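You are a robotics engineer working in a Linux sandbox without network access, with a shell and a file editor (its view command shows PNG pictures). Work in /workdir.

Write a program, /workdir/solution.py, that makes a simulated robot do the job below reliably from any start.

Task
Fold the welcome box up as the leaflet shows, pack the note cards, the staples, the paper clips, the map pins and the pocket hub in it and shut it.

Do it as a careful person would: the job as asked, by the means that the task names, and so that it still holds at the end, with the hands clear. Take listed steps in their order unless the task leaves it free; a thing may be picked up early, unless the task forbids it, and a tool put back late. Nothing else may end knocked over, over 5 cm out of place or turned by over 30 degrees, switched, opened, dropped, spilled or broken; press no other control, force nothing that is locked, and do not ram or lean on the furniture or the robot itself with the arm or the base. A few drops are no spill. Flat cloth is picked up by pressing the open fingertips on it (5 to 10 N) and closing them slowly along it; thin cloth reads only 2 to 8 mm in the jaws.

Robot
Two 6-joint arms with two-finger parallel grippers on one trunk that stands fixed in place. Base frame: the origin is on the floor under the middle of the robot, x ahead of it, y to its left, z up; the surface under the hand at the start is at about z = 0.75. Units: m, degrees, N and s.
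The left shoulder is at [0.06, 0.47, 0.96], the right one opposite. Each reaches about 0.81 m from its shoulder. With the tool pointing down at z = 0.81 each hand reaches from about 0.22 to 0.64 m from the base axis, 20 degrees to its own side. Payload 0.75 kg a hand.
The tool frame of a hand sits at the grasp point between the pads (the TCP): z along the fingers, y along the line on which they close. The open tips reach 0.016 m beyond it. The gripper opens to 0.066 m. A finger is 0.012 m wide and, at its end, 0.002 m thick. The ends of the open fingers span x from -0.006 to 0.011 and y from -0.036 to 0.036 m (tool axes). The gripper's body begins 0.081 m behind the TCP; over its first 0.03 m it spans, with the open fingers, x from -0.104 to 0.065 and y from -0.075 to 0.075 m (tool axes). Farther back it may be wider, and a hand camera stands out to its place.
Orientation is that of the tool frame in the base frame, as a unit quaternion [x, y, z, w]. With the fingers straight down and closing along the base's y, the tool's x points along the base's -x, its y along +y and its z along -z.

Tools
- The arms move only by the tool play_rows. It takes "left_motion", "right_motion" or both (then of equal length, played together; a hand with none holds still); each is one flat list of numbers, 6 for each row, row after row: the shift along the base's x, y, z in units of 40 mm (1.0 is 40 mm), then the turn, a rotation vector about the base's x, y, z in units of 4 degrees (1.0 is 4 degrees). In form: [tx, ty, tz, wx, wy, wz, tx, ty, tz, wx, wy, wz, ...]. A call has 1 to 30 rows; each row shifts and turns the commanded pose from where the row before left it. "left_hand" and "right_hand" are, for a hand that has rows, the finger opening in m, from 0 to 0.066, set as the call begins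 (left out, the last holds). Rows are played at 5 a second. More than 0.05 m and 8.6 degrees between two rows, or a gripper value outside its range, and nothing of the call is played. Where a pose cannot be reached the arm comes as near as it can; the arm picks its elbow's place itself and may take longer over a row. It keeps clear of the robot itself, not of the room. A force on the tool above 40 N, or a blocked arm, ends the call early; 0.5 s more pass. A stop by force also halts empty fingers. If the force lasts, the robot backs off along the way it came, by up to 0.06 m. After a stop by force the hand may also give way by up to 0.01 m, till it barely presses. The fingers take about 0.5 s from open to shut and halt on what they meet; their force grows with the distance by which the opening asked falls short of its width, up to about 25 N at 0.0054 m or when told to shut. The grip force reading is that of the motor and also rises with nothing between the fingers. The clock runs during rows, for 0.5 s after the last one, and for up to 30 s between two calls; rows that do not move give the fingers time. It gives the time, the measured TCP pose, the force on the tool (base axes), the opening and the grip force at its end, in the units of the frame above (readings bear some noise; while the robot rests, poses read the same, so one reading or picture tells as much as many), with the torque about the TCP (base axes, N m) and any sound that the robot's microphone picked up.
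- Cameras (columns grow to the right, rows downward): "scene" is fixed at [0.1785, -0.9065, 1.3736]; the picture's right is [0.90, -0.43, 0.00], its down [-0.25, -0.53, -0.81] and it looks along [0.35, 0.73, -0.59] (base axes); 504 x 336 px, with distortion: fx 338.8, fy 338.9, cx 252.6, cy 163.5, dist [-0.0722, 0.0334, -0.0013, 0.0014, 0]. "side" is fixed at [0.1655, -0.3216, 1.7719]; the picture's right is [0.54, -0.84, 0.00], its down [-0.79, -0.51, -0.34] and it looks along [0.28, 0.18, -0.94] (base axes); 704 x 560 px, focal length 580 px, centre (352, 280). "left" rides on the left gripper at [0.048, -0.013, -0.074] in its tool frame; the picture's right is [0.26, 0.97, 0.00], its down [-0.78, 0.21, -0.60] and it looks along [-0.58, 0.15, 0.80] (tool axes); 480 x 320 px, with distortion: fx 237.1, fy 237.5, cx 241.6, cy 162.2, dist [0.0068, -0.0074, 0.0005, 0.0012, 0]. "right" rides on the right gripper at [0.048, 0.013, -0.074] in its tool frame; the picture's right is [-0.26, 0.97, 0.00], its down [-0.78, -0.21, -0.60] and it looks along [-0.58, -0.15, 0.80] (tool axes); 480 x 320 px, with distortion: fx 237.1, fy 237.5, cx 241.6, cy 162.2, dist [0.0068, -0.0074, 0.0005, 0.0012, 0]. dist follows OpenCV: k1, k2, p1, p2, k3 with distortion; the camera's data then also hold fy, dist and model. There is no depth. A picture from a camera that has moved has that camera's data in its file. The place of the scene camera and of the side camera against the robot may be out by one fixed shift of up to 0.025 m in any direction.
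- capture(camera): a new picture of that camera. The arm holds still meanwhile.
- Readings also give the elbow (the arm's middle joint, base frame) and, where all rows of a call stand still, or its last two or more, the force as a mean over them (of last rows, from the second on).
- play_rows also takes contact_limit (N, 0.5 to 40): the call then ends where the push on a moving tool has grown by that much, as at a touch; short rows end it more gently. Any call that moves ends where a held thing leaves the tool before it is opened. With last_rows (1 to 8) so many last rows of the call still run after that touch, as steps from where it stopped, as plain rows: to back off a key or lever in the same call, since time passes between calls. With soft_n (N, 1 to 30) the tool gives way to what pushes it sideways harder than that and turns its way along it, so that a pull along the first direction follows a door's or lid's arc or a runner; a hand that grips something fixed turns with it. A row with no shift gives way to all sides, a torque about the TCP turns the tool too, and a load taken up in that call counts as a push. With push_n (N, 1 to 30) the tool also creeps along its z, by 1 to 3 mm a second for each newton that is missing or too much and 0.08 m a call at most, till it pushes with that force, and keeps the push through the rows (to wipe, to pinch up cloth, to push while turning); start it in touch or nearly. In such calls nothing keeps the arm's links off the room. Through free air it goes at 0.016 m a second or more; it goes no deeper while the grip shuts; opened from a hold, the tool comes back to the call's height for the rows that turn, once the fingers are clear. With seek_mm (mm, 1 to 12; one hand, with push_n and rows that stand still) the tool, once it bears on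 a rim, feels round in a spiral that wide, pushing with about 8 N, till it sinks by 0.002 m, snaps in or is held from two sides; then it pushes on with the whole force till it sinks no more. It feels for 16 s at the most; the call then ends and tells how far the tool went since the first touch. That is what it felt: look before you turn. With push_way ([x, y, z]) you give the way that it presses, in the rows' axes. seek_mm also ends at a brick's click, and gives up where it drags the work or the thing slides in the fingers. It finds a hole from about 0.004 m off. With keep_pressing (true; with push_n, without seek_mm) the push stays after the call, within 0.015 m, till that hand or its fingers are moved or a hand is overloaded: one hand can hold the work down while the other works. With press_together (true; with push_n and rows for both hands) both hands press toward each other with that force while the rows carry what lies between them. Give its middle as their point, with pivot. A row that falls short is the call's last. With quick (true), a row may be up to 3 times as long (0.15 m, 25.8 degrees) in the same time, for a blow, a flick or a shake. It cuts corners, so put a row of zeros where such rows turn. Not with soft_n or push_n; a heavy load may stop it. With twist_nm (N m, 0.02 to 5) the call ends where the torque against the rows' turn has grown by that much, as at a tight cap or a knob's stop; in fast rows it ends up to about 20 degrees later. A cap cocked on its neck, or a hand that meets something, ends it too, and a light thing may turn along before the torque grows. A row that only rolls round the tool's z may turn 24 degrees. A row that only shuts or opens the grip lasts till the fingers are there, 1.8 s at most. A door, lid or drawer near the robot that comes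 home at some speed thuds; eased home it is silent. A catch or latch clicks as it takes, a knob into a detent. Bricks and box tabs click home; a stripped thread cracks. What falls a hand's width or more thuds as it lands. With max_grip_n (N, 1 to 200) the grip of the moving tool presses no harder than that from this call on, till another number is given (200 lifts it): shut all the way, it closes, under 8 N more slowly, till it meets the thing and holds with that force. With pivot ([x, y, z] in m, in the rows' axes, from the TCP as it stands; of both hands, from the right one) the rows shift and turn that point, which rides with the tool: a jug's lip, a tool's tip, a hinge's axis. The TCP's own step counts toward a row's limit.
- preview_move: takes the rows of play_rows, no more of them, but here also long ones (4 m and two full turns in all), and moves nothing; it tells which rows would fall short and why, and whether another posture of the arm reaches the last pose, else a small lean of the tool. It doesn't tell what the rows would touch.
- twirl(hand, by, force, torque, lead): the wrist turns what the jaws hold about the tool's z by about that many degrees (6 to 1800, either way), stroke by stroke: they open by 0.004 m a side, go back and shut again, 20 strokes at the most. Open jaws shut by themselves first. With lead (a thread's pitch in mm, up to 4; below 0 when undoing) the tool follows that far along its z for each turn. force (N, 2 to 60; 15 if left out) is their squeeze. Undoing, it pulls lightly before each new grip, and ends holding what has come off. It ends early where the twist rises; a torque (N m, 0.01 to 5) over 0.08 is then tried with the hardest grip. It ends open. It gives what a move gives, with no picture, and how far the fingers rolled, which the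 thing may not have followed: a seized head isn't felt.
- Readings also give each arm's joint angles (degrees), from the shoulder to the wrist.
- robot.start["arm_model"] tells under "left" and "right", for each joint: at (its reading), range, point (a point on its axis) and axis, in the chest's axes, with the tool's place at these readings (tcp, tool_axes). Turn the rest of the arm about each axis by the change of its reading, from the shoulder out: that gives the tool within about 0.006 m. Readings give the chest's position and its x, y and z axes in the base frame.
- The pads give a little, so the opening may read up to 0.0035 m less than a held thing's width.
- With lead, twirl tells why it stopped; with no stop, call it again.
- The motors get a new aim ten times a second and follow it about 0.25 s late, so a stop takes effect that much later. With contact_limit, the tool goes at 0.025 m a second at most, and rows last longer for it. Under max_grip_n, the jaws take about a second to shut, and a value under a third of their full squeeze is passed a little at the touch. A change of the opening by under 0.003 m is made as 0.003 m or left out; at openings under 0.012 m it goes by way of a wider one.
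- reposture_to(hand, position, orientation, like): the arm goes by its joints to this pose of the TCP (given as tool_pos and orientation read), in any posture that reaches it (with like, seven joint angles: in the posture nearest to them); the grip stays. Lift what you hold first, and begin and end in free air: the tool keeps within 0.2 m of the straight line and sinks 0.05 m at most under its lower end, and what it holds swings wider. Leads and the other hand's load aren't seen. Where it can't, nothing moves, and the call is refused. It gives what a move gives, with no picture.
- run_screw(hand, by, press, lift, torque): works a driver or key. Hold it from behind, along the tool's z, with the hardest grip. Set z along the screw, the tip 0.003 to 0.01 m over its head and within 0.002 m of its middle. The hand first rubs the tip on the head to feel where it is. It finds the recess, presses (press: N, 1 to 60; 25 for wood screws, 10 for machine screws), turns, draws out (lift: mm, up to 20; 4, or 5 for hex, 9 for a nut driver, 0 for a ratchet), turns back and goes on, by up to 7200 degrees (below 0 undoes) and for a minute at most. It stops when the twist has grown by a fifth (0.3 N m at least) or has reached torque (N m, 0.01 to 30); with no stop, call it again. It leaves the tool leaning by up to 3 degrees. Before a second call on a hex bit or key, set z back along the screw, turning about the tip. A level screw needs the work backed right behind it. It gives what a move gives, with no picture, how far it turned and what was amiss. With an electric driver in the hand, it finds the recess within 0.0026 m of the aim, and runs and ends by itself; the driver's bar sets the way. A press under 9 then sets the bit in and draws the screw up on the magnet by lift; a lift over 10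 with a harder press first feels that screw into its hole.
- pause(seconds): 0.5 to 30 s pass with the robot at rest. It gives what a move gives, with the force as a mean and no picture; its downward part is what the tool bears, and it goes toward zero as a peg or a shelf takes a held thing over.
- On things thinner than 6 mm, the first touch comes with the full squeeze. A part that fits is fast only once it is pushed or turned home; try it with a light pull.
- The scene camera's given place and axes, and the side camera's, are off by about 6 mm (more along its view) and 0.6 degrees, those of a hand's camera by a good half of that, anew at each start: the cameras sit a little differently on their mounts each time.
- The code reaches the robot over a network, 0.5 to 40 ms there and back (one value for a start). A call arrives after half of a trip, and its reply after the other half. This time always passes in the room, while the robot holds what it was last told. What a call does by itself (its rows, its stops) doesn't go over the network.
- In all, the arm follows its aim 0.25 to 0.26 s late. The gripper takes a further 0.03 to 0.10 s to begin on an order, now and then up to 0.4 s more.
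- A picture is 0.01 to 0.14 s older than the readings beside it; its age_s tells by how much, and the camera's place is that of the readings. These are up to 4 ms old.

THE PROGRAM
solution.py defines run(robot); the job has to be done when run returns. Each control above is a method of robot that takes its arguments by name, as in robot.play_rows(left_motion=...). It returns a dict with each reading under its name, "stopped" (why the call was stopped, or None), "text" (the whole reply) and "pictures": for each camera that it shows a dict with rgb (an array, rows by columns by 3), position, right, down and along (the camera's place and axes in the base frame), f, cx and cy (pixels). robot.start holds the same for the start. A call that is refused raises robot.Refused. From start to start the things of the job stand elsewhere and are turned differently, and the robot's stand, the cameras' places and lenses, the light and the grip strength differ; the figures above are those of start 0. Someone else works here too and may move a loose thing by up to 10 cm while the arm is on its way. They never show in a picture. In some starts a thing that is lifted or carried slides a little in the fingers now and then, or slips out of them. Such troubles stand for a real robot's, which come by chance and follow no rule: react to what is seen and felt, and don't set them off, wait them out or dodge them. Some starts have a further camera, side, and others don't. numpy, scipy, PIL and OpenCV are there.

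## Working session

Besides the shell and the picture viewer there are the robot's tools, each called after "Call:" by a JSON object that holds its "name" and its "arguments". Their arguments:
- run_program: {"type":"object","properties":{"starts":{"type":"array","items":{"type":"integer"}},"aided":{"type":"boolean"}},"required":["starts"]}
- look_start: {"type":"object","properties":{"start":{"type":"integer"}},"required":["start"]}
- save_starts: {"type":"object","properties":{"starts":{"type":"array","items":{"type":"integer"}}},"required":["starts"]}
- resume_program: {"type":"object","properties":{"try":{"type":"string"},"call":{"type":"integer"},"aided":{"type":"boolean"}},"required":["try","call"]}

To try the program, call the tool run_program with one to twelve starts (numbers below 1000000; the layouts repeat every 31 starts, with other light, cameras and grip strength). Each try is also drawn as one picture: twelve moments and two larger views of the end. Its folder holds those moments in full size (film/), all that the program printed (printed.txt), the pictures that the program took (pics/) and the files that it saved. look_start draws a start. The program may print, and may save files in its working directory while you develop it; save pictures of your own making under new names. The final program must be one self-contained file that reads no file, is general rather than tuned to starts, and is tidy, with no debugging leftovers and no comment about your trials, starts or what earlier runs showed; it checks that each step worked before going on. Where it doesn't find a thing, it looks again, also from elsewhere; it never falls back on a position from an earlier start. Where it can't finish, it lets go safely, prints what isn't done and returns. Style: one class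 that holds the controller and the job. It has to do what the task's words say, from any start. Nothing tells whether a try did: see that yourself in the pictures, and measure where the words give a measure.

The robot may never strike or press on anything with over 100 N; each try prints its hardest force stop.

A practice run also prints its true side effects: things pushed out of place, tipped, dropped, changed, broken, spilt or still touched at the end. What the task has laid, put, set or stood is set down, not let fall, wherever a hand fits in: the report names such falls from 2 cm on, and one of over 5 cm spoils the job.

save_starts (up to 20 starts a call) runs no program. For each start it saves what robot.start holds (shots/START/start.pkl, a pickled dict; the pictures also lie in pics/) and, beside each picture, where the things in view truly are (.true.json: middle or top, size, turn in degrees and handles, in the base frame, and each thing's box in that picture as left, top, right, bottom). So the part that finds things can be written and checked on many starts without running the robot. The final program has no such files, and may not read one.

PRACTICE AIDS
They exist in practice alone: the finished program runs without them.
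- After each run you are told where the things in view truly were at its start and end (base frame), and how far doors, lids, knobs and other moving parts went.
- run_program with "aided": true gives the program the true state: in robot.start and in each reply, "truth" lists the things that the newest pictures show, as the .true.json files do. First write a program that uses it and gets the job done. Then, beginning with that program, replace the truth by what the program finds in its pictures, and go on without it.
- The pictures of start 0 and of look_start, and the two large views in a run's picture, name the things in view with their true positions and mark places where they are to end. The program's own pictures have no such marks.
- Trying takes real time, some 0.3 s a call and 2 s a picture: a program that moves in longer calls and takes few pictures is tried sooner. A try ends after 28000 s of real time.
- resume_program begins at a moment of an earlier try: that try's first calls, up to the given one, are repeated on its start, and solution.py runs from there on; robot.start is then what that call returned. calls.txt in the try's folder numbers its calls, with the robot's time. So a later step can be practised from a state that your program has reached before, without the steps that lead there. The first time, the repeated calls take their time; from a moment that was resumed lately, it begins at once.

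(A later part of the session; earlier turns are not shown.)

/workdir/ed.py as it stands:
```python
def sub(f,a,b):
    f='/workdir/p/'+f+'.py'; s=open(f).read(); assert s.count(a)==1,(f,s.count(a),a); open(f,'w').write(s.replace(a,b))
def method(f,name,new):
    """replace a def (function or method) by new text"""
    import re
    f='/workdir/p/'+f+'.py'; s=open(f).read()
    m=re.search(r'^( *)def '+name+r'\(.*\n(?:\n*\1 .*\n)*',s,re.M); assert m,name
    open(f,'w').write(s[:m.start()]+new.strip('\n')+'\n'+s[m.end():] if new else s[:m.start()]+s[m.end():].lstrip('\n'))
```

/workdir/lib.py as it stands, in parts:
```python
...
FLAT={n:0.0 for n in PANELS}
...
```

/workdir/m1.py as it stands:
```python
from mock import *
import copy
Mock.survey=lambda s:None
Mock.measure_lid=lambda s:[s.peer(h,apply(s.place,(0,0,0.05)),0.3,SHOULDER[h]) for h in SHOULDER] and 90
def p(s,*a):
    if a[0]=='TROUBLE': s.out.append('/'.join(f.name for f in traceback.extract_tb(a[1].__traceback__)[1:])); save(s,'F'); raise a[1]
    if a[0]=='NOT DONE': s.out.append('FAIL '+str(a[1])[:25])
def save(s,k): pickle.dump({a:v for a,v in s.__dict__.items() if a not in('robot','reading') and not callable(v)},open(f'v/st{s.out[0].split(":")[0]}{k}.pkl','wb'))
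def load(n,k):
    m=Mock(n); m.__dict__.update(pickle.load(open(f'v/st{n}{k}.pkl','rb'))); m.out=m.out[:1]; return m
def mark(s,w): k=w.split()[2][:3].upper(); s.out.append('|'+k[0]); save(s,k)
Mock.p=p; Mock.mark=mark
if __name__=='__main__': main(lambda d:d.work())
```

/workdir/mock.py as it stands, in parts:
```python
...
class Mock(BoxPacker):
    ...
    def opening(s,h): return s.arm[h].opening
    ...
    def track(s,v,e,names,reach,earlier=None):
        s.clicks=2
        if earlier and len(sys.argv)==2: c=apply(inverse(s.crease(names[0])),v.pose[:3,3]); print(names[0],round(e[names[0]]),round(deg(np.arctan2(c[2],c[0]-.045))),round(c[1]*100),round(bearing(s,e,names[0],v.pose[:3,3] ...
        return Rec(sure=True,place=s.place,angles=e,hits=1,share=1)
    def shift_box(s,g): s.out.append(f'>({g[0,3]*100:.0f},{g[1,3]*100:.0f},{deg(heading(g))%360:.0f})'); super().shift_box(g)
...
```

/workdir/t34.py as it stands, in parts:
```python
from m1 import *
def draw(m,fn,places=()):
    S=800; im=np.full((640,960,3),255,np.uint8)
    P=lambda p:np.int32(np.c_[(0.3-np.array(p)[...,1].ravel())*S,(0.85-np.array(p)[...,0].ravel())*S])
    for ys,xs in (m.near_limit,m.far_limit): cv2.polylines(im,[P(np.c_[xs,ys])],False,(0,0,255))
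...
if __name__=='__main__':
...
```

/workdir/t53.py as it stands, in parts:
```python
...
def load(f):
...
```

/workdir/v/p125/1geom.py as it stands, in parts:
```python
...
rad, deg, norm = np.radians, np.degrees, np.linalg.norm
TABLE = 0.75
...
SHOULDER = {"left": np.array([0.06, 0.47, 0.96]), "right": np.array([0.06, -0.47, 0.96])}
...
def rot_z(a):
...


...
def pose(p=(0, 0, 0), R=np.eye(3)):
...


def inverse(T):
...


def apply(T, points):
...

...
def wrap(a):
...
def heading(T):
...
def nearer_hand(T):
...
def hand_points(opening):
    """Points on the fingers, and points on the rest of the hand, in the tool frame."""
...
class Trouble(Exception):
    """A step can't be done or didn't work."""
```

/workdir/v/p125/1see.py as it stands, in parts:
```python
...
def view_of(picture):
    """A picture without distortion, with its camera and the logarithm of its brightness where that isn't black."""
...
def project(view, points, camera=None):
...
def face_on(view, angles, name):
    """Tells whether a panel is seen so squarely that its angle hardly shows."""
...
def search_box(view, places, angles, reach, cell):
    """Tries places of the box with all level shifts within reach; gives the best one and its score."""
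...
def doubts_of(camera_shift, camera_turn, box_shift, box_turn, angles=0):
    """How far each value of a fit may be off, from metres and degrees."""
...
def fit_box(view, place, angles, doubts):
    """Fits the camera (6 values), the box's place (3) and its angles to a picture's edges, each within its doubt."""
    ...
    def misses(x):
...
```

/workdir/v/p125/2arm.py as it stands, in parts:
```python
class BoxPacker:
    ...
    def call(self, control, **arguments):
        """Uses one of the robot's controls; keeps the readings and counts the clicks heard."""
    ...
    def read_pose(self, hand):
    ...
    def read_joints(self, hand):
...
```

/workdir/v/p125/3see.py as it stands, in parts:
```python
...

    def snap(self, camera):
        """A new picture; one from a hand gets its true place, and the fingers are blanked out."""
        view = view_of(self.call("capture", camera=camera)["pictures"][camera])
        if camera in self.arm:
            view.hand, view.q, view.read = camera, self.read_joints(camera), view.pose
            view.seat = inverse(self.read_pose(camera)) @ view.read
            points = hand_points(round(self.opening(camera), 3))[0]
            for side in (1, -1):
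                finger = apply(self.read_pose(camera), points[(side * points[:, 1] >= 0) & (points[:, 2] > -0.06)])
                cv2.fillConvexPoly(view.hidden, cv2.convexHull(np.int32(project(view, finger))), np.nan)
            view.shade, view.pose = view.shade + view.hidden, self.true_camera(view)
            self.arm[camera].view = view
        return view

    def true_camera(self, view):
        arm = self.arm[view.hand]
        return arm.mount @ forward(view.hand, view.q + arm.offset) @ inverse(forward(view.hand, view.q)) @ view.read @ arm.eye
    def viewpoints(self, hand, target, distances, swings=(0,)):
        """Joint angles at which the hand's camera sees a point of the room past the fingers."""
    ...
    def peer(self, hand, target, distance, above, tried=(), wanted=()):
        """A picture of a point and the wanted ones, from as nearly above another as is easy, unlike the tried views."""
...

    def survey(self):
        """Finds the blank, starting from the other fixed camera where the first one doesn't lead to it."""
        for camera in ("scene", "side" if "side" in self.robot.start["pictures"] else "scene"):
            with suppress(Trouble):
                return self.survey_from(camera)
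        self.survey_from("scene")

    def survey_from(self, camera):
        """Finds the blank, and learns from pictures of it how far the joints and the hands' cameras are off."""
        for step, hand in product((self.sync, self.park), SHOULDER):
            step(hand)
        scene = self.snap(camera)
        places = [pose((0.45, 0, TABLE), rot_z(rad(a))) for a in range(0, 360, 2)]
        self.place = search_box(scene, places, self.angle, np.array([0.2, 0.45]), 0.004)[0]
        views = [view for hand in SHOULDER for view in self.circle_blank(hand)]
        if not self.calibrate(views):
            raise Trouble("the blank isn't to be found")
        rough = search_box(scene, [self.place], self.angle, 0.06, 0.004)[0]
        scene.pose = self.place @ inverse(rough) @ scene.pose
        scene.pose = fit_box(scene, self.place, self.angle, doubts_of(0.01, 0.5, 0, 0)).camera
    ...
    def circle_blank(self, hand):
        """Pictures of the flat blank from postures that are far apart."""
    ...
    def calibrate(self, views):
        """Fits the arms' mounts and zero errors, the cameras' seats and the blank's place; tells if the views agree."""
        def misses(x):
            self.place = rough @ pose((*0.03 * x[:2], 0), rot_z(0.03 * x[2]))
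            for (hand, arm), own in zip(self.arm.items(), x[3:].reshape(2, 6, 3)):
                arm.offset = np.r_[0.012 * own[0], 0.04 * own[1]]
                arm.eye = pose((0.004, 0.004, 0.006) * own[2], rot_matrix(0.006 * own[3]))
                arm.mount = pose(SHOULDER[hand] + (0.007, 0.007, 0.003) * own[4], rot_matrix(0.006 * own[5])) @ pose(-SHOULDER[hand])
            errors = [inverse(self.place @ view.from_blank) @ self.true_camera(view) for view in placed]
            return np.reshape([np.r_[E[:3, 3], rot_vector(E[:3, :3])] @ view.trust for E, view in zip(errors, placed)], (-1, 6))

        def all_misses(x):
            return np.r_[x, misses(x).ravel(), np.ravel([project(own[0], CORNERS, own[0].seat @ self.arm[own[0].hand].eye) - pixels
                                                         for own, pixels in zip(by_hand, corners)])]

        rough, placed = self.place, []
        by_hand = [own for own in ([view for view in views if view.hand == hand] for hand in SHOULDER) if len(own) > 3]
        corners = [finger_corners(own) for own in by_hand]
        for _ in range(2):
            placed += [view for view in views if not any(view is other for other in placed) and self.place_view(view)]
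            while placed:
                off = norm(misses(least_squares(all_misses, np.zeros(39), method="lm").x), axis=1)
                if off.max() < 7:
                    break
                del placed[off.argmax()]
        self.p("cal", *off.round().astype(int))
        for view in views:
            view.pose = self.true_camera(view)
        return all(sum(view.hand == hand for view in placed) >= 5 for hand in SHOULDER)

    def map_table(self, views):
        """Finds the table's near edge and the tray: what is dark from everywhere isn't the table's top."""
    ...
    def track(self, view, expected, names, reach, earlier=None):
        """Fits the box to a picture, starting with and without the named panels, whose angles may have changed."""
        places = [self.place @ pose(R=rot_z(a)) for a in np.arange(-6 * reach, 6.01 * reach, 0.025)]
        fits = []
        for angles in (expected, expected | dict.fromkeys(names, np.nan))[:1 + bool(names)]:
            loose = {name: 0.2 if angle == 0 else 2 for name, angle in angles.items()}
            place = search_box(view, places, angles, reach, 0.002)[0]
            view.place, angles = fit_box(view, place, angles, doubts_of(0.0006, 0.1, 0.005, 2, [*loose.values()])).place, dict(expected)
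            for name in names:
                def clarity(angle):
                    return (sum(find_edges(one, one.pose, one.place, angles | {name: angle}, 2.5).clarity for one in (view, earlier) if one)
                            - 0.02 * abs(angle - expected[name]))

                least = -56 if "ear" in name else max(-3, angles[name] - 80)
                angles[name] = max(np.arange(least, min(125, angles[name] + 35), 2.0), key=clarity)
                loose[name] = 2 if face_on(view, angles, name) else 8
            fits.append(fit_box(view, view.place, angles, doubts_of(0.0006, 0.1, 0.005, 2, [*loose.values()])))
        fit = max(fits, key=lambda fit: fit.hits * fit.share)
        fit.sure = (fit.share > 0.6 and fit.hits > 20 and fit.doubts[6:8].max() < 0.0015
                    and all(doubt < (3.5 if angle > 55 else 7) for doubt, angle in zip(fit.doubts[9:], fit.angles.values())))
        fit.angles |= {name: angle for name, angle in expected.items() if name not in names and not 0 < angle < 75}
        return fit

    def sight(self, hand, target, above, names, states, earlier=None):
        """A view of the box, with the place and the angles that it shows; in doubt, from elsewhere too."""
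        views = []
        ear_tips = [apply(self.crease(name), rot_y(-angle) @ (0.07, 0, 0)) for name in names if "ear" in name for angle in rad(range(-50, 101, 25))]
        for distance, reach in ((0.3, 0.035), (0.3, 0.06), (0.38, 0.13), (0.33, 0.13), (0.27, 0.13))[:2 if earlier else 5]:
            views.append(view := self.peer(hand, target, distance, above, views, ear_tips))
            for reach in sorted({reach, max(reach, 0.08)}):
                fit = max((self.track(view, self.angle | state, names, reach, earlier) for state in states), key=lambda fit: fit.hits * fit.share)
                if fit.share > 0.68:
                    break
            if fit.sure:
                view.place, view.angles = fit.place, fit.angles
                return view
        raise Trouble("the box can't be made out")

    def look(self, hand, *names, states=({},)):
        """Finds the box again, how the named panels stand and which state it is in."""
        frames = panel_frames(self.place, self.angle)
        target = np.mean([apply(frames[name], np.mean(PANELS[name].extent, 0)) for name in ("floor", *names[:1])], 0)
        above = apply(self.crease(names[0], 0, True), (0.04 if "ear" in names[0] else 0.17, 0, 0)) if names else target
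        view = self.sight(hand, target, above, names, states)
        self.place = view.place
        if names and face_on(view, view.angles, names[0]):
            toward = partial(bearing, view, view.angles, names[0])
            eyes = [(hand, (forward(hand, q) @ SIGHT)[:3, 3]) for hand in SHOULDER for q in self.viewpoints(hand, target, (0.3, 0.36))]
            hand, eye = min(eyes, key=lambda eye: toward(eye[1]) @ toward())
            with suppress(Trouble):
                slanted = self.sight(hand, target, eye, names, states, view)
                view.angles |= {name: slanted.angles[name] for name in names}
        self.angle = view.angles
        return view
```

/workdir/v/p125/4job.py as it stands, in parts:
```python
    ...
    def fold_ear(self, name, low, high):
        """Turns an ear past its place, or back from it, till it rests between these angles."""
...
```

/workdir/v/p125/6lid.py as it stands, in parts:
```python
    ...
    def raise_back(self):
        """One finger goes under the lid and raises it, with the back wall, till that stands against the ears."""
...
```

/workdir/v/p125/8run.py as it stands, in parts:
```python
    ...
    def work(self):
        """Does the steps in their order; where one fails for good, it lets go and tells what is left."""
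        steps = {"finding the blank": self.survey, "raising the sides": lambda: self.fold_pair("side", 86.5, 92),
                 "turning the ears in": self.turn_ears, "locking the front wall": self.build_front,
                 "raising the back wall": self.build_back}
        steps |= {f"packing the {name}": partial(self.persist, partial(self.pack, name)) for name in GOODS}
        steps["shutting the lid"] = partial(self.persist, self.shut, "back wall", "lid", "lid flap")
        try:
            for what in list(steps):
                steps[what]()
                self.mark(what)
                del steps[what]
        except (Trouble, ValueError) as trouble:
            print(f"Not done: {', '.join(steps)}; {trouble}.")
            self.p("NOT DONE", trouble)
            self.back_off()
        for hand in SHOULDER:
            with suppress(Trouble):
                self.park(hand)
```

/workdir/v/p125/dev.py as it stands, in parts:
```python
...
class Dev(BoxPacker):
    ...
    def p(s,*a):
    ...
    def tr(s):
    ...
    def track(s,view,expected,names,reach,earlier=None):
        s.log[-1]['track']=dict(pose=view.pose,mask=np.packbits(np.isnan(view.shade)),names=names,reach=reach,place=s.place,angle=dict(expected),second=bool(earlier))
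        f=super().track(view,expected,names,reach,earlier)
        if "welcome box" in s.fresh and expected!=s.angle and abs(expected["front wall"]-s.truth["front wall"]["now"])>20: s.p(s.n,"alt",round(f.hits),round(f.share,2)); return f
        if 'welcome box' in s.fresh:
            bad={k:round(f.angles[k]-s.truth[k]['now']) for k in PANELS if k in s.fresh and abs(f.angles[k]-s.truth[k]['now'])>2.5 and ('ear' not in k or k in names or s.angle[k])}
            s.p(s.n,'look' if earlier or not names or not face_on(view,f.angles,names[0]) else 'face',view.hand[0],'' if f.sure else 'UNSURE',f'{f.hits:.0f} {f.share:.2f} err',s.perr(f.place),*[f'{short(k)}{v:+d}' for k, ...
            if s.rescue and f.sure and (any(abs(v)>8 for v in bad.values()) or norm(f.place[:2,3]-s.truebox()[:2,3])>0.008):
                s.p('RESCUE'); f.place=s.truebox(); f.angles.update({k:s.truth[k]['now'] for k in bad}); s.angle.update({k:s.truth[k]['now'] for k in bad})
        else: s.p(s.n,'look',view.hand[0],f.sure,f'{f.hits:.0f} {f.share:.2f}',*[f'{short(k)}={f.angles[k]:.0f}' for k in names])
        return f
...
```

```bash
cd /workdir && python3 - <<'E'
from ed import *
method('3see','snap','''
    def snap(self, camera):
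        """A new picture; one from a hand gets its true place, and the fingers are blanked out."""
        picture = self.call("capture", camera=camera)["pictures"][camera]
        if camera not in self.arm:  # the dark arms drop out where they stood elsewhere in the first picture
            return view_of(picture | {"rgb": np.maximum(picture["rgb"], self.robot.start["pictures"][camera]["rgb"])})
        view = self.arm[camera].view = view_of(picture)
        view.hand, view.q, view.read = camera, self.read_joints(camera), view.pose
        view.seat = inverse(self.read_pose(camera)) @ view.read
        points = hand_points(round(self.opening(camera), 3))[0]
        for side in (1, -1):
            finger = apply(self.read_pose(camera), points[(side * points[:, 1] >= 0) & (points[:, 2] > -0.06)])
            cv2.fillConvexPoly(view.hidden, cv2.convexHull(np.int32(project(view, finger))), np.nan)
        view.shade, view.pose = view.shade + view.hidden, self.true_camera(view)
        return view
''')
method('3see','survey','''
    def survey(self):
        """Finds the blank, and learns from pictures of it how far the joints and the hands' cameras are off."""
        for camera in (camera for camera in ("scene", "side", "right", "left") if camera in self.robot.start["pictures"]):
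            with suppress(Trouble):
                self.find_blank(camera)
                views = [view for hand in SHOULDER for view in self.circle_blank(hand)]
                if self.calibrate(views):
                    break
        else:
            raise Trouble("the blank isn't to be found")
        scene = self.snap("scene")
        rough = search_box(scene, [self.place], self.angle, 0.06, 0.004)[0]
        scene.pose = self.place @ inverse(rough) @ scene.pose
        scene.pose = fit_box(scene, self.place, self.angle, doubts_of(0.01, 0.5, 0, 0)).camera
        self.map_table(views + [scene])
        with suppress(Trouble):
            self.map_table(views + [scene, self.peer(nearer_hand(self.tray), self.tray[:3, 3], 0.36, self.tray[:3, 3])])
''')
method('3see','survey_from','''
    def find_blank(self, camera):
        """Finds the blank roughly: in a fixed camera, or with a hand high over its half of the table."""
        for step, hand in product((self.sync, self.park), SHOULDER):
            step(hand)
        view = self.snap(camera)
        if camera in self.arm:
            target = np.array([0.4, SHOULDER[camera][1] / 2, TABLE])
            view = self.peer(camera, target, 0.44, target)
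        places = [pose((0.45, 0, TABLE), rot_z(rad(a))) for a in range(0, 360, 2)]
        self.place = search_box(view, places, self.angle, np.array([0.2, 0.45]), 0.004)[0]
''')
sub('3see','''        self.p("cal", *off.round().astype(int))
        for view in views:
            view.pose = self.true_camera(view)
        return all(sum(view.hand == hand for view in placed) >= 5 for hand in SHOULDER)
''','''        self.p("cal", len(placed), *(off.round().astype(int) if placed else ()))
        if any(sum(view.hand == hand for view in placed) < 5 for hand in SHOULDER):
            misses(np.zeros(39))  # takes the fit back
            return False
        for view in views:
            view.pose = self.true_camera(view)
        return True
''')
E
cat > t58.py <<'E'
from lib import *
places = [pose((0.45, 0, TABLE), rot_z(rad(a))) for a in range(0, 360, 2)]
for r in sorted(glob.glob('runs/125*')):
    L=pickle.load(open(r+'/log.pkl','rb')); t=L[0]['truth']['welcome box']; o=[r[5:]]
    for e in sorted([e for e in L[:18] if e['cam']=='right'],key=lambda e:-e['pic']['position'][2])[:2]:
        P,s=search_box(view_of(e['pic']),places,FLAT,np.array([.2,.45]),.004)
        o.append(f"z{e['pic']['position'][2]:.2f} {s:.1f} ({norm(P[:2,3]-t['centre'][:2])*1000:.0f},{deg(wrap(heading(P)-rad(t['yaw']))):.0f})")
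    print(*o,flush=True)
E
OMP_NUM_THREADS=1 python3 t58.py; ls -la v/margins.pkl
```

```text
125_start224 z1.10 70.6 (15,2) z1.04 68.5 (10,0)
125_start249 z1.09 56.5 (32,-4) z1.09 41.3 (38,0)
125_start250 z1.10 48.5 (34,-2) z1.05 68.0 (34,2)
125_start251 z1.16 79.8 (3,0) z1.15 80.5 (4,0)
125_start253 z1.16 68.5 (18,-2) z1.11 65.2 (18,0)
125_start254 z1.10 38.7 (401,74) z1.09 33.0 (409,160)
125_start257 z1.16 59.4 (37,-4) z1.12 55.5 (33,0)
125_start258 z1.18 73.4 (18,1) z1.15 60.9 (28,-1)
125_start260 z1.19 68.8 (21,0) z1.16 64.0 (28,-2)
125_start261 z1.18 67.7 (21,-3) z1.15 66.8 (33,-3)
125_start262 z1.18 59.8 (22,3) z1.10 51.8 (20,1)
125_start265 z1.16 66.6 (24,-0) z1.10 67.6 (19,-0)ls: cannot access 'v/margins.pkl': No such file or directory
```

```bash
cd /workdir && cat > t59.py <<'E'
from t34 import *
m=Mock(3); m.tray=None; m.near_limit = ([0], [0.2]); m.far_limit = ([0], [0.55])
for h in SHOULDER:
    t=np.array([0.4, SHOULDER[h][1] / 2, TABLE]); print(len(m.viewpoints(h,t,(0.44,0.5))), m.peer(h,t,0.44,t).pose[:3,3])
E
OMP_NUM_THREADS=1 python3 t59.py x y; for i in $(seq 55); do [ -f v/margins.pkl ] && break; sleep 10; done; ls -la v/margins.pkl
```

```text
32 [0.3685 0.2568 1.1883]
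32 [ 0.3685 -0.2568  1.1883]
-rw-r--r-- 1 agent agent 70489 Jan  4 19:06 v/margins.pkl
```

```bash
cd /workdir && python3 -c "
import pickle,numpy as np,collections
O=pickle.load(open('v/margins.pkl','rb'))
for o in O:
    if abs(o[4]-o[5])>6: print(*o)
g=collections.defaultdict(list)
for o in O:
    if not o[7]: g[o[2].replace('left ','').replace('right ','')].append(o[6])
for k,v in g.items(): v=np.array(v); print(k,len(v),[(t,int((v<t).sum())) for t in (0.5,1,2,3,4)],np.median(v))
print([o[5] for o in O if o[2]=='lid' and o[5]<60])
print([o[4] for o in O if o[2]=='lid' and o[5]<60])
"; sed -n 75,170p p/6lid.py
```

```text
122_start170 64 left side 15 11 0 0.2 True
122_start170 444 wall top 15 5 14 0.3 True
122_start170 469 wall top 31 31 23 0.2 True
122_start170 610 left lid wing 49 49 42 0.2 True
122_start170 771 lid flap 15 15 30 0.2 True
122_start171 720 lid flap 15 15 0 0.2 True
122_start174 214 left side 15 15 27 0.3 True
122_start174 368 right front ear 0 -17 -42 0.2 False
122_start174 397 right front ear 87 88 -43 0.2 False
122_start174 415 right front ear 87 89 -43 0.0 False
122_start174 436 right front ear 87 103 -43 0.3 False
122_start174 457 right front ear 87 102 -43 0.3 False
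122_start174 478 right front ear 87 89 -43 0.6 False
122_start174 483 right front ear 89 89 -43 0.0 False
122_start174 501 right front ear 87 89 -43 0.0 False
122_start174 522 right front ear 87 89 -43 0.6 False
122_start174 690 left lid wing 15 15 36 0.2 True
122_start177 74 left side 15 11 0 0.2 True
122_start177 135 left side 40 35 27 0.1 True
122_start177 499 wall top 15 15 8 0.2 True
122_start177 634 left lid wing 15 15 4 0.2 True
122_start177 850 lid flap 15 15 28 0.2 True
122_start178 77 right side 15 15 5 0.1 True
122_start178 205 left side 15 15 24 0.2 True
122_start178 436 wall top 31 11 23 0.1 True
122_start178 557 left lid wing 15 -1 30 -0.1 True
122_start178 644 right lid wing 15 17 3 0.2 True
122_start178 741 lid flap 15 15 23 0.3 True
122_start180 176 left side 15 15 26 0.9 True
122_start180 331 right front ear 0 -20 -35 0.1 False
122_start180 511 left lid wing 15 15 36 0.2 True
122_start180 676 lid flap 15 15 26 0.2 True
122_start181 184 left side 15 15 25 0.3 True
122_start181 575 left lid wing 15 17 40 0.0 True
122_start181 935 lid 40 34 21 7.1 True
122_start181 935 lid flap 59 39 60 0.6 True
122_start181 961 back wall 46 28 20 1.9 True
122_start181 961 lid 34 26 34 4.5 True
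122_start183 456 wall top 31 31 21 0.2 True
122_start183 572 left lid wing 15 15 22 0.2 True
122_start183 777 lid flap 15 5 24 0.4 True
122_start185 175 right side 15 11 3 0.1 True
122_start185 638 right lid wing 15 13 0 0.2 True
122_start185 729 lid flap 15 8 0 0.2 True
122_start190 170 right side 15 11 3 0.1 True
122_start190 515 left lid wing 15 15 34 0.2 True
122_start194 200 left side 15 17 26 4.0 True
122_start194 681 right lid wing 15 19 0 0.2 True
122_start194 706 right lid wing 18 17 27 0.2 True
122_start194 772 lid flap 15 15 24 0.2 True
122_start194 1010 lid 40 32 22 -0.1 True
122_start194 1010 lid flap 53 57 68 0.2 True
122_start197 202 right side 15 15 31 0.1 True
122_start197 433 wall top 19 18 10 12.5 False
122_start197 508 left lid wing 15 15 0 0.2 True
122_start197 615 right lid wing 15 15 37 0.2 True
123_start174 643 left lid wing 15 17 40 0.2 True
123_start198 321 right front ear 0 -9 -18 0.6 False
123_start198 498 left lid wing 15 15 22 0.2 True
123_start198 589 right lid wing 15 15 0 0.2 True
123_start199 217 left side 15 15 26 0.3 True
123_start199 435 wall top 15 11 18 0.6 True
123_start199 552 left lid wing 15 15 38 0.2 True
123_start199 720 lid flap 16 17 32 0.3 True
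123_start200 550 left lid wing 15 15 22 0.2 True
123_start200 726 lid flap 15 15 5 0.2 True
123_start203 81 right side 15 15 25 0.5 True
123_start203 447 wall top 17 19 6 11.5 False
123_start204 73 left side 15 15 26 0.3 True
123_start204 532 left lid wing 15 1 23 0.0 True
123_start204 687 lid flap 15 15 40 0.2 True
123_start206 221 right side 15 17 27 1.1 True
123_start206 452 wall top 31 29 20 0.3 True
123_start206 760 lid flap 15 13 0 0.2 True
123_start207 207 right side 15 13 0 0.1 True
123_start207 649 right lid wing 15 13 4 0.2 True
123_start207 745 lid flap 15 23 37 0.5 True
123_start210 472 wall top 31 31 18 0.2 True
123_start210 589 left lid wing 15 15 29 0.2 True
123_start212 418 wall top 31 31 18 -0.1 True
123_start212 534 left lid wing 15 15 6 0.2 True
123_start212 562 left lid wing 21 29 36 0.2 True
123_start212 654 right lid wing 15 13 0 0.2 True
123_start212 769 lid flap 21 5 29 0.3 True
123_start213 80 left side 15 15 23 0.2 True
123_start213 600 left lid wing 15 17 41 0.2 True
123_start213 686 right lid wing 15 16 0 0.2 False
123_start213 711 right lid wing 45 21 0 0.2 True
123_start213 733 right lid wing 18 13 0 0.2 True
123_start213 755 right lid wing 18 17 4 0.2 True
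123_start213 871 lid flap 16 7 25 0.4 True
125_start224 86 left side 15 8 0 0.3 True
125_start224 113 left side 15 15 27 0.3 True
125_start224 208 right side 15 15 4 0.7 True
125_start224 560 left lid wing 15 15 35 0.2 True
125_start224 708 lid flap 15 15 24 0.2 True
125_start249 419 wall top 31 29 22 1.2 True
125_start249 544 left lid wing 15 15 34 0.2 True
125_start249 632 right lid wing 15 11 0 0.2 True
125_start249 751 lid flap 17 8 37 0.2 True
125_start250 188 left side 15 10 19 0.7 True
125_start250 354 right front ear 0 -17 -40 0.9 False
125_start250 374 right front ear 87 5 -41 0.4 False
125_start250 394 right front ear 87 -8 -41 1.3 False
125_start250 578 left lid wing 15 15 24 0.2 True
125_start250 678 right lid wing 15 15 1 0.2 True
125_start250 699 right lid wing 19 17 1 0.2 True
125_start251 64 right side 15 15 6 0.2 True
125_start251 187 left side 15 15 23 0.3 True
125_start251 440 wall top 31 29 19 0.2 True
125_start251 660 right lid wing 15 15 5 0.2 True
125_start251 752 lid flap 15 15 4 0.2 True
125_start253 72 left side 15 7 27 0.6 True
125_start253 499 left lid wing 15 15 40 0.2 True
125_start253 665 lid flap 15 3 37 -0.3 True
125_start253 739 lid -1 30 0 -0.0 False
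125_start253 930 lid flap 58 59 74 7.3 True
125_start258 208 right side 15 13 5 0.1 True
125_start258 590 left lid wing 15 15 5 0.2 True
125_start258 792 lid flap 15 15 0 0.2 True
125_start260 217 left side 17 15 1 0.2 True
125_start260 239 left side 17 11 1 0.2 True
125_start260 266 left side 17 17 27 0.1 True
125_start260 597 left lid wing 15 15 42 0.2 True
125_start260 748 lid flap 15 15 0 0.2 True
125_start261 217 left side 44 21 35 0.4 True
125_start261 345 right front ear 0 -15 -36 1.2 False
125_start261 555 left lid wing 15 15 5 0.2 True
125_start261 674 right lid wing 15 15 22 0.3 True
125_start262 68 left side 15 15 28 0.3 True
125_start262 168 right side 15 7 25 0.8 True
125_start262 430 wall top 31 31 22 0.2 True
125_start262 543 left lid wing 15 15 24 0.2 True
125_start262 694 lid flap 15 7 0 0.2 True
125_start265 76 right side 15 15 8 0.1 True
125_start265 103 right side 38 23 30 0.7 True
125_start265 502 wall top 31 27 15 0.2 True
125_start265 729 right lid wing 15 15 0 0.2 True
side 229 [(0.5, 2), (1, 2), (2, 5), (3, 7), (4, 13)] 12.5
back ear 140 [(0.5, 1), (1, 2), (2, 6), (3, 21), (4, 30)] 5.25
front ear 151 [(0.5, 13), (1, 20), (2, 25), (3, 29), (4, 43)] 5.4
front wall 17 [(0.5, 0), (1, 0), (2, 0), (3, 0), (4, 0)] 17.9
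wall top 32 [(0.5, 0), (1, 0), (2, 0), (3, 0), (4, 0)] 12.0
lid wing 158 [(0.5, 2), (1, 5), (2, 20), (3, 38), (4, 73)] 4.05
lid flap 29 [(0.5, 0), (1, 0), (2, 1), (3, 3), (4, 8)] 5.7
back wall 35 [(0.5, 2), (1, 2), (2, 3), (3, 8), (4, 9)] 6.8
lid 28 [(0.5, 2), (1, 2), (2, 2), (3, 5), (4, 8)] 7.1
[-1, -1, 0, -1, 0, 0, -1, 0, -1, 0, 21, 34, 34, -2, 0, -1, 0, -1, 0, 0, 22, -2, 0, -1, 0, 0, -1, -1, 0, -1, 0, -1, 0, -2, -2, 0, 0, -1, 0, 0, -1, 0, 0, -1, 0, 0, -2, 0, -1, 0, -1, 0, -2, 0, -1, 0, -2, 0, -1, 0, -1, -2]
[-1, 1, 0, -1, 1, -1, 1, 1, 0, 2, 34, 26, 28, 2, 0, -1, 1, -1, 2, -2, 32, 1, 0, 1, 1, 2, -1, 1, -2, -1, -1, 1, 0, 1, -1, -1, 0, 1, 0, 0, -1, 1, 1, -1, -1, -1, 3, 1, -1, 1, -1, 30, -1, 0, -1, 2, 1, 0, -1, 0, 1, -1]

    def on_flap(self, way, lid, flap, tilt, off=0.0):
        """The outer fingertip on the outside of the flap, the other one over the lid."""
        x, _, z = self.lid_point(90, lid, 0.1532, -BOARD / 2) + rot_y(-rad(90 + lid + flap)) @ (0.024, 0, -BOARD / 2 - off)
        return self.straddle(way, -0.1632 - x, z, tilt, 0.04)

    def tuck_steps(self):
        flap = self.angle["lid flap"]
        return ([(46, flap, 14, 0.004), (56, flap, 12, 0.001)] + [(68, a, 9 + 0.07 * (a - 60)) for a in np.linspace(flap, 108, 4)]
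                + [(69, 108, 13), (70, 108, 14), (74, 108, 17), (79, 106, 22)])

    def shut_way(self):
        """The hand that sweeps the lid over goes on, without rolling, to back the box for the other one's tuck."""
        tucks = [Rec(hand=hand, side=side, lean=lean, stays=1, frame=self.crease("front wall"), cost=0.2 * abs(lean))
                 for hand, side, lean in product(SHOULDER, (1, -1), (0, 15, -15))]
        tuck = self.best(tucks, self.on_flap, self.tuck_steps(), 0.04, self.backstops("back wall"), {"back wall": np.nan})
        if not tuck:
            return None
        sweeps = [Rec(hand=tuck.hold.hand, side=tuck.hold.side, lean=lean, frame=self.crease("back wall"), cost=0.1 * abs(lean))
                  for lean in (0, 15, -15)]
        way = self.best(sweeps, self.on_lid, self.sweep_steps(), 0.02, self.backstops("front wall"), {"back wall": 90, "lid": 55})
        if way:
            way.tuck, way.score = tuck, min(way.score, tuck.score)
        return way

    def sweep_lid(self, way):
        """One hand pushes the lid over while the other keeps the box from sliding away."""
        stop, steps = way.hold, self.sweep_steps()
        self.travel(stop.hand, pose(-0.02 * stop.push) @ stop.down, opening=0.02, max_grip_n=200)
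        self.move(stop.hand, stop.down, speed=0.03, force=0.5 * stop.push)
        self.travel(way.hand, way.poses[0], 0.95, opening=0.02, max_grip_n=200)
        for T, (wall, lid, along, *_) in zip(way.poses[1:], steps[1:]):
            self.move(way.hand, T, speed=0.05, force=way.frame[:3, :3] @ rot_y(-rad(wall + lid)) @ (0, 0, min(0.25, 0.02 * (lid - steps[0][1])) / along))
        self.stay(way.hand, 2, force=(0, 0, -4.1))
        self.note(way.hand, "swept")
        if self.tool(way.hand)[2, 3] > self.aim(way.hand)[2, 3] + 0.002 and self.reading[way.hand + "_ft_force"][2] > 6.5:
            raise Trouble("the lid caught on something")

    def tuck_flap(self, way):
        """One hand takes the lid over, bends its flap in against the other hand behind the box, and lowers it."""
        hand, stop = way.hand, way.hold
        self.move(hand, pose(0.07 * stop.push + (0, 0, 0.02)) @ self.aim(hand), pose(0.11 * stop.push) @ way.poses[0], way.poses[0],
                  opening=0.04, force=(0, 0, 0))
        self.true_up(hand)
        self.move(hand, *way.poses[1:3], speed=0.04)
        self.move(stop.hand, *[pose((0, 0, z) - 0.012 * stop.push) @ stop.down for z in (0.045, 0)], speed=0.06, force=(0, 0, 0))
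        self.true_up(stop.hand)
        self.move(stop.hand, stop.down, speed=0.03)
        squeeze = 0
        for T, bend in zip(way.poses[3:], np.diff([step[1] for step in self.tuck_steps()[2:]])):
            short = (self.tool(hand) - self.aim(hand) - self.tool(stop.hand) + self.aim(stop.hand))[:3, 3] @ stop.push
            squeeze = np.clip(squeeze + 0.07 * bend + 120 * short, 0.1, 10)
            self.stay(stop.hand, 2, force=squeeze * stop.push)
            self.move(hand, T, speed=0.02, force=(0, 0, -1) - squeeze * stop.push)
            self.note(stop.hand, f"short {short * 1000:.1f} f {squeeze:.1f}")
        self.stay(stop.hand, force=(0, 0, 0))
        self.move(hand, self.on_flap(way, 79, 92, 18, 0.002), self.on_flap(way, 82, 90, 10, 0.004), speed=0.02, force=(0, 0, -2))
        self.note(stop.hand, "in")
        self.move(hand, self.straddle(way, -0.003, 0.05, 1, 0.04), speed=0.02, spin=10, force=(0, 0, -7))
        self.wait(6)
        self.note(stop.hand, "down")
        self.let_go(hand)
        self.move(stop.hand, pose((0, 0, 0.01) - 0.03 * stop.push) @ stop.down)
        self.note(stop.hand, "off")

    def measure_lid(self):
        """The angle of the lid at which its print, seen by both hands, lies in one place."""
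        def likeness(angle):
            points = apply(panel_frames(self.place, self.angle | {"lid": angle})["lid"], grid((-0.085, 0.145), (0.085, 0.27), 0.002, 0))
            prints = np.array([sample(cv2.blur(view.rgb[..., 0], (5, 5)) + view.hidden, project(view, points)).ravel() for view in views])
            both = np.isfinite(prints).all(0)
            return np.corrcoef(prints[:, both])[0, 1] if both.mean() > 0.25 else 0

        views = [self.peer(hand, apply(self.place, (0, 0, 0.05)), 0.3, SHOULDER[hand]) for hand in SHOULDER]
        angle = max(range(40, 104), key=likeness)
        self.p("lid", angle, round(likeness(angle), 2), norm(views[0].pose[:3, 3] - views[1].pose[:3, 3]).round(2))
        return angle if likeness(angle) > 0.8 else 40

    def shut(self):
        """Brings the lid over, tucks its flap in and sees that it stays down."""
        way = self.arrange(self.shut_way)
        self.p("shut", way.hand, round(way.score))
        self.sweep_lid(way)
        self.angle.update({"back wall": 50.0, "lid": 40.0})
        self.tuck_flap(way.tuck)
        self.angle.update({"back wall": 88.0, "lid": 91.0})
        if not 84 <= self.measure_lid() <= 99:
            self.angle.update({"back wall": 55.0, "lid": 50.0})
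            raise Trouble("the lid sprang open again")
```

```bash
cd /workdir && python3 - <<'E'
from ed import *
sub('3see','''            for name in names:
                def clarity(angle):''','''            vague = False
            for name in names:
                def clarity(angle):''')
sub('3see','''                least = -56 if "ear" in name else max(-3, angles[name] - 80)
                angles[name] = max(np.arange(least, min(125, angles[name] + 35), 2.0), key=clarity)
                loose[name] = 2 if face_on(view, angles, name) else 8
            fits.append(fit_box(view, view.place, angles, doubts_of(0.0006, 0.1, 0.005, 2, [*loose.values()])))
''','''                tried = np.arange(-56 if "ear" in name else max(-3, angles[name] - 80), min(125, angles[name] + 35), 2.0)
                clear = np.array([clarity(angle) for angle in tried])
                angles[name] = tried[clear.argmax()]
                vague |= clear[abs(tried - angles[name]) > 10].max() > clear.max() - 2
                loose[name] = 2 if face_on(view, angles, name) else 8
            fits.append(fit_box(view, view.place, angles, doubts_of(0.0006, 0.1, 0.005, 2, [*loose.values()])))
            fits[-1].vague = vague
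''')
sub('3see','view.place, view.angles = fit.place, fit.angles\n','view.place, view.angles, view.vague = fit.place, fit.angles, fit.vague\n')
sub('3see','''        if names and face_on(view, view.angles, names[0]):''','''        if view.vague or names and face_on(view, view.angles, names[0]):''')
sub('3see','"""Finds the box again, how the named panels stand and which state it is in."""','"""Finds the box again, its state and how the named panels stand; in doubt, from a second side too."""')
sub('8run','partial(self.persist, partial(self.pack, name))','partial(self.persist, partial(self.pack, name), "back wall", "lid")')
sub('dev',"'' if f.sure else 'UNSURE',","('' if f.sure else 'UNSURE')+'vague'*f.vague,")
s=open('mock.py').read().replace('Rec(sure=True,','Rec(sure=True,vague=False,'); open('mock.py','w').write(s)
s=open('oo').read().replace(r"(UNSURE)? \d+",r"(UNSURE)?(?:vague)? \d+"); open('oo','w').write(s)
E
sed -i "s/+'vague'\*f.vague/+'vague'*bool(f.vague)/" p/dev.py
python3 -c "
import pickle
for r,a,b in(('125_start250',330,360),('125_start253',700,745),('125_start261',320,350)): print([k for k in pickle.load(open(f'runs/{r}/states.pkl','rb')) if a<k<b])"; sed -n '348,360p' runs/125_start250/calls.txt | cut -c1-100
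cat > p/x.py <<'E'
STATE=('125_start250',351)
def job(d): d.fold_ear('right front ear',84,90); d.p('END',d.tr())
E
grep -n "^35[0-9] look" runs/125_start250/out.txt
```

```text
[331, 351, 354]
[701, 723, 739]
[322, 343, 345]
348 731.9 s play_rows
349 734.6 s play_rows
350 737.9 s play_rows
351 737.9 s capture
352 743.8 s play_rows
353 747.8 s play_rows
354 747.8 s capture
355 754.3 s play_rows
356 755.6 s play_rows
357 756.8 s play_rows
358 757.7 s play_rows
359 758.6 s play_rows
360 765.2 s play_rows
51:351 look r  74 0.89 err -0.3 -0.4 0.1 rs-3 ls-3 @ 0.383 -0.216 174  lfe=88
53:354 look r  82 0.90 err 0.1 -0.8 0.2 rs-3 rfe+23 ls-3 @ 0.383 -0.216 174 
```

```bash
cd /workdir && ./mk && echo ok
```

```text
ok
```

Call:
{"name": "resume_program", "arguments": {"try": "125_start250", "call": 351, "aided": true}}

```text
start 250: the program ran to its end; ended at 808 s after 28 calls; force stops 0; side effects: none; picture: runs/126_start250/film.png
truly, at the start (base frame, m): welcome box middle [0.461, -0.252, 0.751], turned 168.0 degrees; note cards middle [0.412, 0.079, 0.763], turned 119.0 degrees; welcome box inside top [0.461, -0.254, 0.753], turned 168.0 degrees; staples middle [0.502, 0.091, 0.762], turned -156.0 degrees; paper clips middle [0.472, 0.15, 0.764], turned -151.0 degrees; map pins middle [0.591, 0.129, 0.764], turned -158.0 degrees; pocket hub middle [0.56, 0.19, 0.762], turned -152.0 degrees; welcome box right front ear middle [0.361, -0.121, 0.751], turned to -0.0 degrees (shut 90.0, open 0.0); welcome box right side middle [0.338, -0.226, 0.751], turned to 0.0 degrees (shut 90.0, open 0.0); goods tray middle [0.501, 0.122, 0.754], turned 116.0 degrees; welcome box front wall middle [0.484, -0.149, 0.751], turned to -0.0 degrees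 (shut 90.0, open 0.0); welcome box wall top middle [0.49, -0.122, 0.751], turned to -0.0 degrees (shut 90.0, open 0.0); welcome box right back ear middle [0.316, -0.328, 0.751], turned to 0.0 degrees (shut 90.0, open 0.0); welcome box inner wall middle [0.495, -0.096, 0.751], turned to -0.0 degrees (shut 90.0, open 0.0); welcome box back wall middle [0.438, -0.356, 0.751], turned to -0.0 degrees (shut 90.0, open 0.0); welcome box left front ear middle [0.607, -0.174, 0.751], turned to -0.0 degrees (shut 90.0, open 0.0)
truly, at the end (base frame, m): welcome box middle [0.382, -0.216, 0.752], turned 174.0 degrees; note cards middle [0.412, 0.079, 0.763], turned 119.0 degrees; welcome box inside top [0.382, -0.218, 0.753], turned 174.0 degrees; staples middle [0.502, 0.091, 0.762], turned -156.0 degrees; paper clips middle [0.472, 0.15, 0.764], turned -151.0 degrees; map pins middle [0.591, 0.129, 0.764], turned -158.0 degrees; pocket hub middle [0.56, 0.19, 0.762], turned -152.0 degrees; welcome box left front ear middle [0.462, -0.145, 0.775], turned to 87.8 degrees (shut 90.0, open 0.0); welcome box inner wall middle [0.399, -0.057, 0.752], turned to 0.4 degrees (shut 90.0, open 0.0); welcome box wall top middle [0.397, -0.084, 0.752], turned to 0.6 degrees (shut 90.0, open 0.0); welcome box front wall middle [0.394, -0.111, 0.752], turned to -1.1 degrees (shut 90.0, open 0.0); welcome box left side middle [0.483, -0.227, 0.776], turned to 91.8 degrees (shut 90.0, open 0.0); welcome box right front ear middle [0.32, -0.13, 0.775], turned to 87.3 degrees (shut 90.0, open 0.0); goods tray middle [0.501, 0.122, 0.754], turned 116.0 degrees; welcome box right side middle [0.282, -0.206, 0.776], turned to 91.9 degrees (shut 90.0, open 0.0); welcome box right back ear middle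 [0.301, -0.286, 0.775], turned to 91.2 degrees (shut 90.0, open 0.0)
truly, parts that move: welcome box right front ear turns from 90 (shut) to 0 (open) degrees: -0 at the start, -75.7 to 147.6 on the way, 87.3 at the end; welcome box right side turns from 90 (shut) to 0 (open) degrees: 0 at the start, 0 to 161.6 on the way, 91.9 at the end; welcome box front wall turns from 90 (shut) to 0 (open) degrees: -0 at the start, -6.5 to 0.4 on the way, -1.1 at the end; welcome box wall top turns from 90 (shut) to 0 (open) degrees: -0 at the start, -0.1 to 1.9 on the way, 0.6 at the end; welcome box right back ear turns from 90 (shut) to 0 (open) degrees: 0 at the start, -76.1 to 154.8 on the way, 91.2 at the end; welcome box inner wall turns from 90 (shut) to 0 (open) degrees: -0 at the start, -0 to 3.4 on the way, 0.4 at the end; welcome box back wall turns from 90 (shut) to 0 (open) degrees: -0 at the start, -1.1 to 0.7 on the way, -1 at the end; welcome box left front ear turns from 90 (shut) to 0 (open) degrees: -0 at the start, -54.2 to 148.2 on the way, 87.8 at the end
```

```bash
cd /workdir && cat runs/126*/out.txt; cat > p/x.py <<'E'
STATE=('125_start253',723)
def job(d): d.raise_back(); d.p('END',d.tr(),d.angle['lid'])
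E
./mk
```

```text
356 look r vague 81 0.89 err 0.1 -0.3 0.2 rs-3 rfe+23 ls-3 @ 0.383 -0.216 174 
358 look l  66 0.83 err 0.5 0.3 0.3 rs-3 ls-3 @ 0.383 -0.216 174 
379 look r  73 0.92 err -0.9 -1.1 0.2 rs-3 ls-3 @ 0.382 -0.216 174  rfe=87
right front ear turn 147 set 86.3 score -10
END @ 0.382 -0.216 174 
real 76 cpu 6 sim 808.5 calls 379
```

Call:
{"name": "resume_program", "arguments": {"try": "125_start253", "call": 723, "aided": true}}

```text
start 253: the program ran to its end; ended at 1561 s after 20 calls; force stops 0; side effects: none; picture: runs/127_start253/film.png
truly, at the start (base frame, m): welcome box middle [0.359, -0.212, 0.751], turned 160.0 degrees; note cards middle [0.52, 0.068, 0.763], turned -124.0 degrees; welcome box inside top [0.359, -0.213, 0.753], turned 160.0 degrees; staples middle [0.468, 0.143, 0.762], turned -39.0 degrees; paper clips middle [0.43, 0.089, 0.764], turned -34.0 degrees; map pins middle [0.394, 0.205, 0.764], turned -41.0 degrees; pocket hub middle [0.354, 0.15, 0.762], turned -35.0 degrees; goods tray middle [0.442, 0.128, 0.754], turned -127.0 degrees; welcome box right side middle [0.241, -0.168, 0.751], turned to 0.0 degrees (shut 90.0, open 0.0); welcome box front wall middle [0.396, -0.112, 0.751], turned to -0.0 degrees (shut 90.0, open 0.0); welcome box right front ear middle [0.278, -0.068, 0.751], turned to -0.0 degrees (shut 90.0, open 0.0); welcome box wall top middle [0.405, -0.087, 0.751], turned to -0.0 degrees (shut 90.0, open 0.0); welcome box inner wall middle [0.414, -0.061, 0.751], turned to -0.0 degrees (shut 90.0, open 0.0); welcome box right back ear middle [0.205, -0.267, 0.751], turned to 0.0 degrees (shut 90.0, open 0.0); welcome box back wall middle [0.323, -0.311, 0.751], turned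 to -0.0 degrees (shut 90.0, open 0.0); welcome box left side middle [0.477, -0.255, 0.751], turned to 0.0 degrees (shut 90.0, open 0.0)
truly, at the end (base frame, m): welcome box middle [0.396, -0.118, 0.751], turned 166.0 degrees; note cards middle [0.52, 0.068, 0.763], turned -124.0 degrees; welcome box inside top [0.396, -0.12, 0.753], turned 166.0 degrees; staples middle [0.468, 0.143, 0.762], turned -39.0 degrees; paper clips middle [0.43, 0.089, 0.764], turned -34.0 degrees; map pins middle [0.394, 0.205, 0.764], turned -41.0 degrees; pocket hub middle [0.354, 0.15, 0.762], turned -35.0 degrees; welcome box right front ear middle [0.346, -0.025, 0.775], turned to 89.6 degrees (shut 90.0, open 0.0); welcome box right lid wing middle [0.263, -0.261, 0.845], turned to 96.2 degrees (shut 90.0, open 0.0); welcome box lid flap middle [0.339, -0.348, 0.896], turned to 58.5 degrees (shut 90.0, open 0.0); welcome box right side middle [0.298, -0.094, 0.776], turned to 91.6 degrees (shut 90.0, open 0.0); welcome box wall top middle [0.415, -0.042, 0.8], turned to 89.9 degrees (shut 90.0, open 0.0); welcome box lid middle [0.353, -0.292, 0.829], turned to -0.1 degrees (shut 90.0, open 0.0); welcome box inner wall middle [0.414, -0.046, 0.776], turned to 89.3 degrees (shut 90.0, open 0.0); welcome box front wall middle [0.416, -0.039, 0.776], turned to 89.4 degrees (shut 90.0, open 0.0); welcome box left lid wing middle [0.448, -0.307, 0.845], turned to 95.0 degrees (shut 90.0, open 0.0)
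truly, parts that move: welcome box right side turns from 90 (shut) to 0 (open) degrees: 0 at the start, 0 to 160.6 on the way, 91.6 at the end; welcome box front wall turns from 90 (shut) to 0 (open) degrees: -0 at the start, -2.2 to 90.9 on the way, 89.4 at the end; welcome box right front ear turns from 90 (shut) to 0 (open) degrees: -0 at the start, -73.2 to 147.6 on the way, 89.6 at the end; welcome box wall top turns from 90 (shut) to 0 (open) degrees: -0 at the start, -0.1 to 98.8 on the way, 89.9 at the end; welcome box inner wall turns from 90 (shut) to 0 (open) degrees: -0 at the start, -1 to 109.9 on the way, 89.3 at the end; welcome box right back ear turns from 90 (shut) to 0 (open) degrees: 0 at the start, -73.3 to 153.4 on the way, 90.5 at the end; welcome box back wall turns from 90 (shut) to 0 (open) degrees: -0 at the start, -0.7 to 86.1 on the way, 38.4 at the end; welcome box left side turns from 90 (shut) to 0 (open) degrees: 0 at the start, 0 to 156.3 on the way, 91.6 at the end
```

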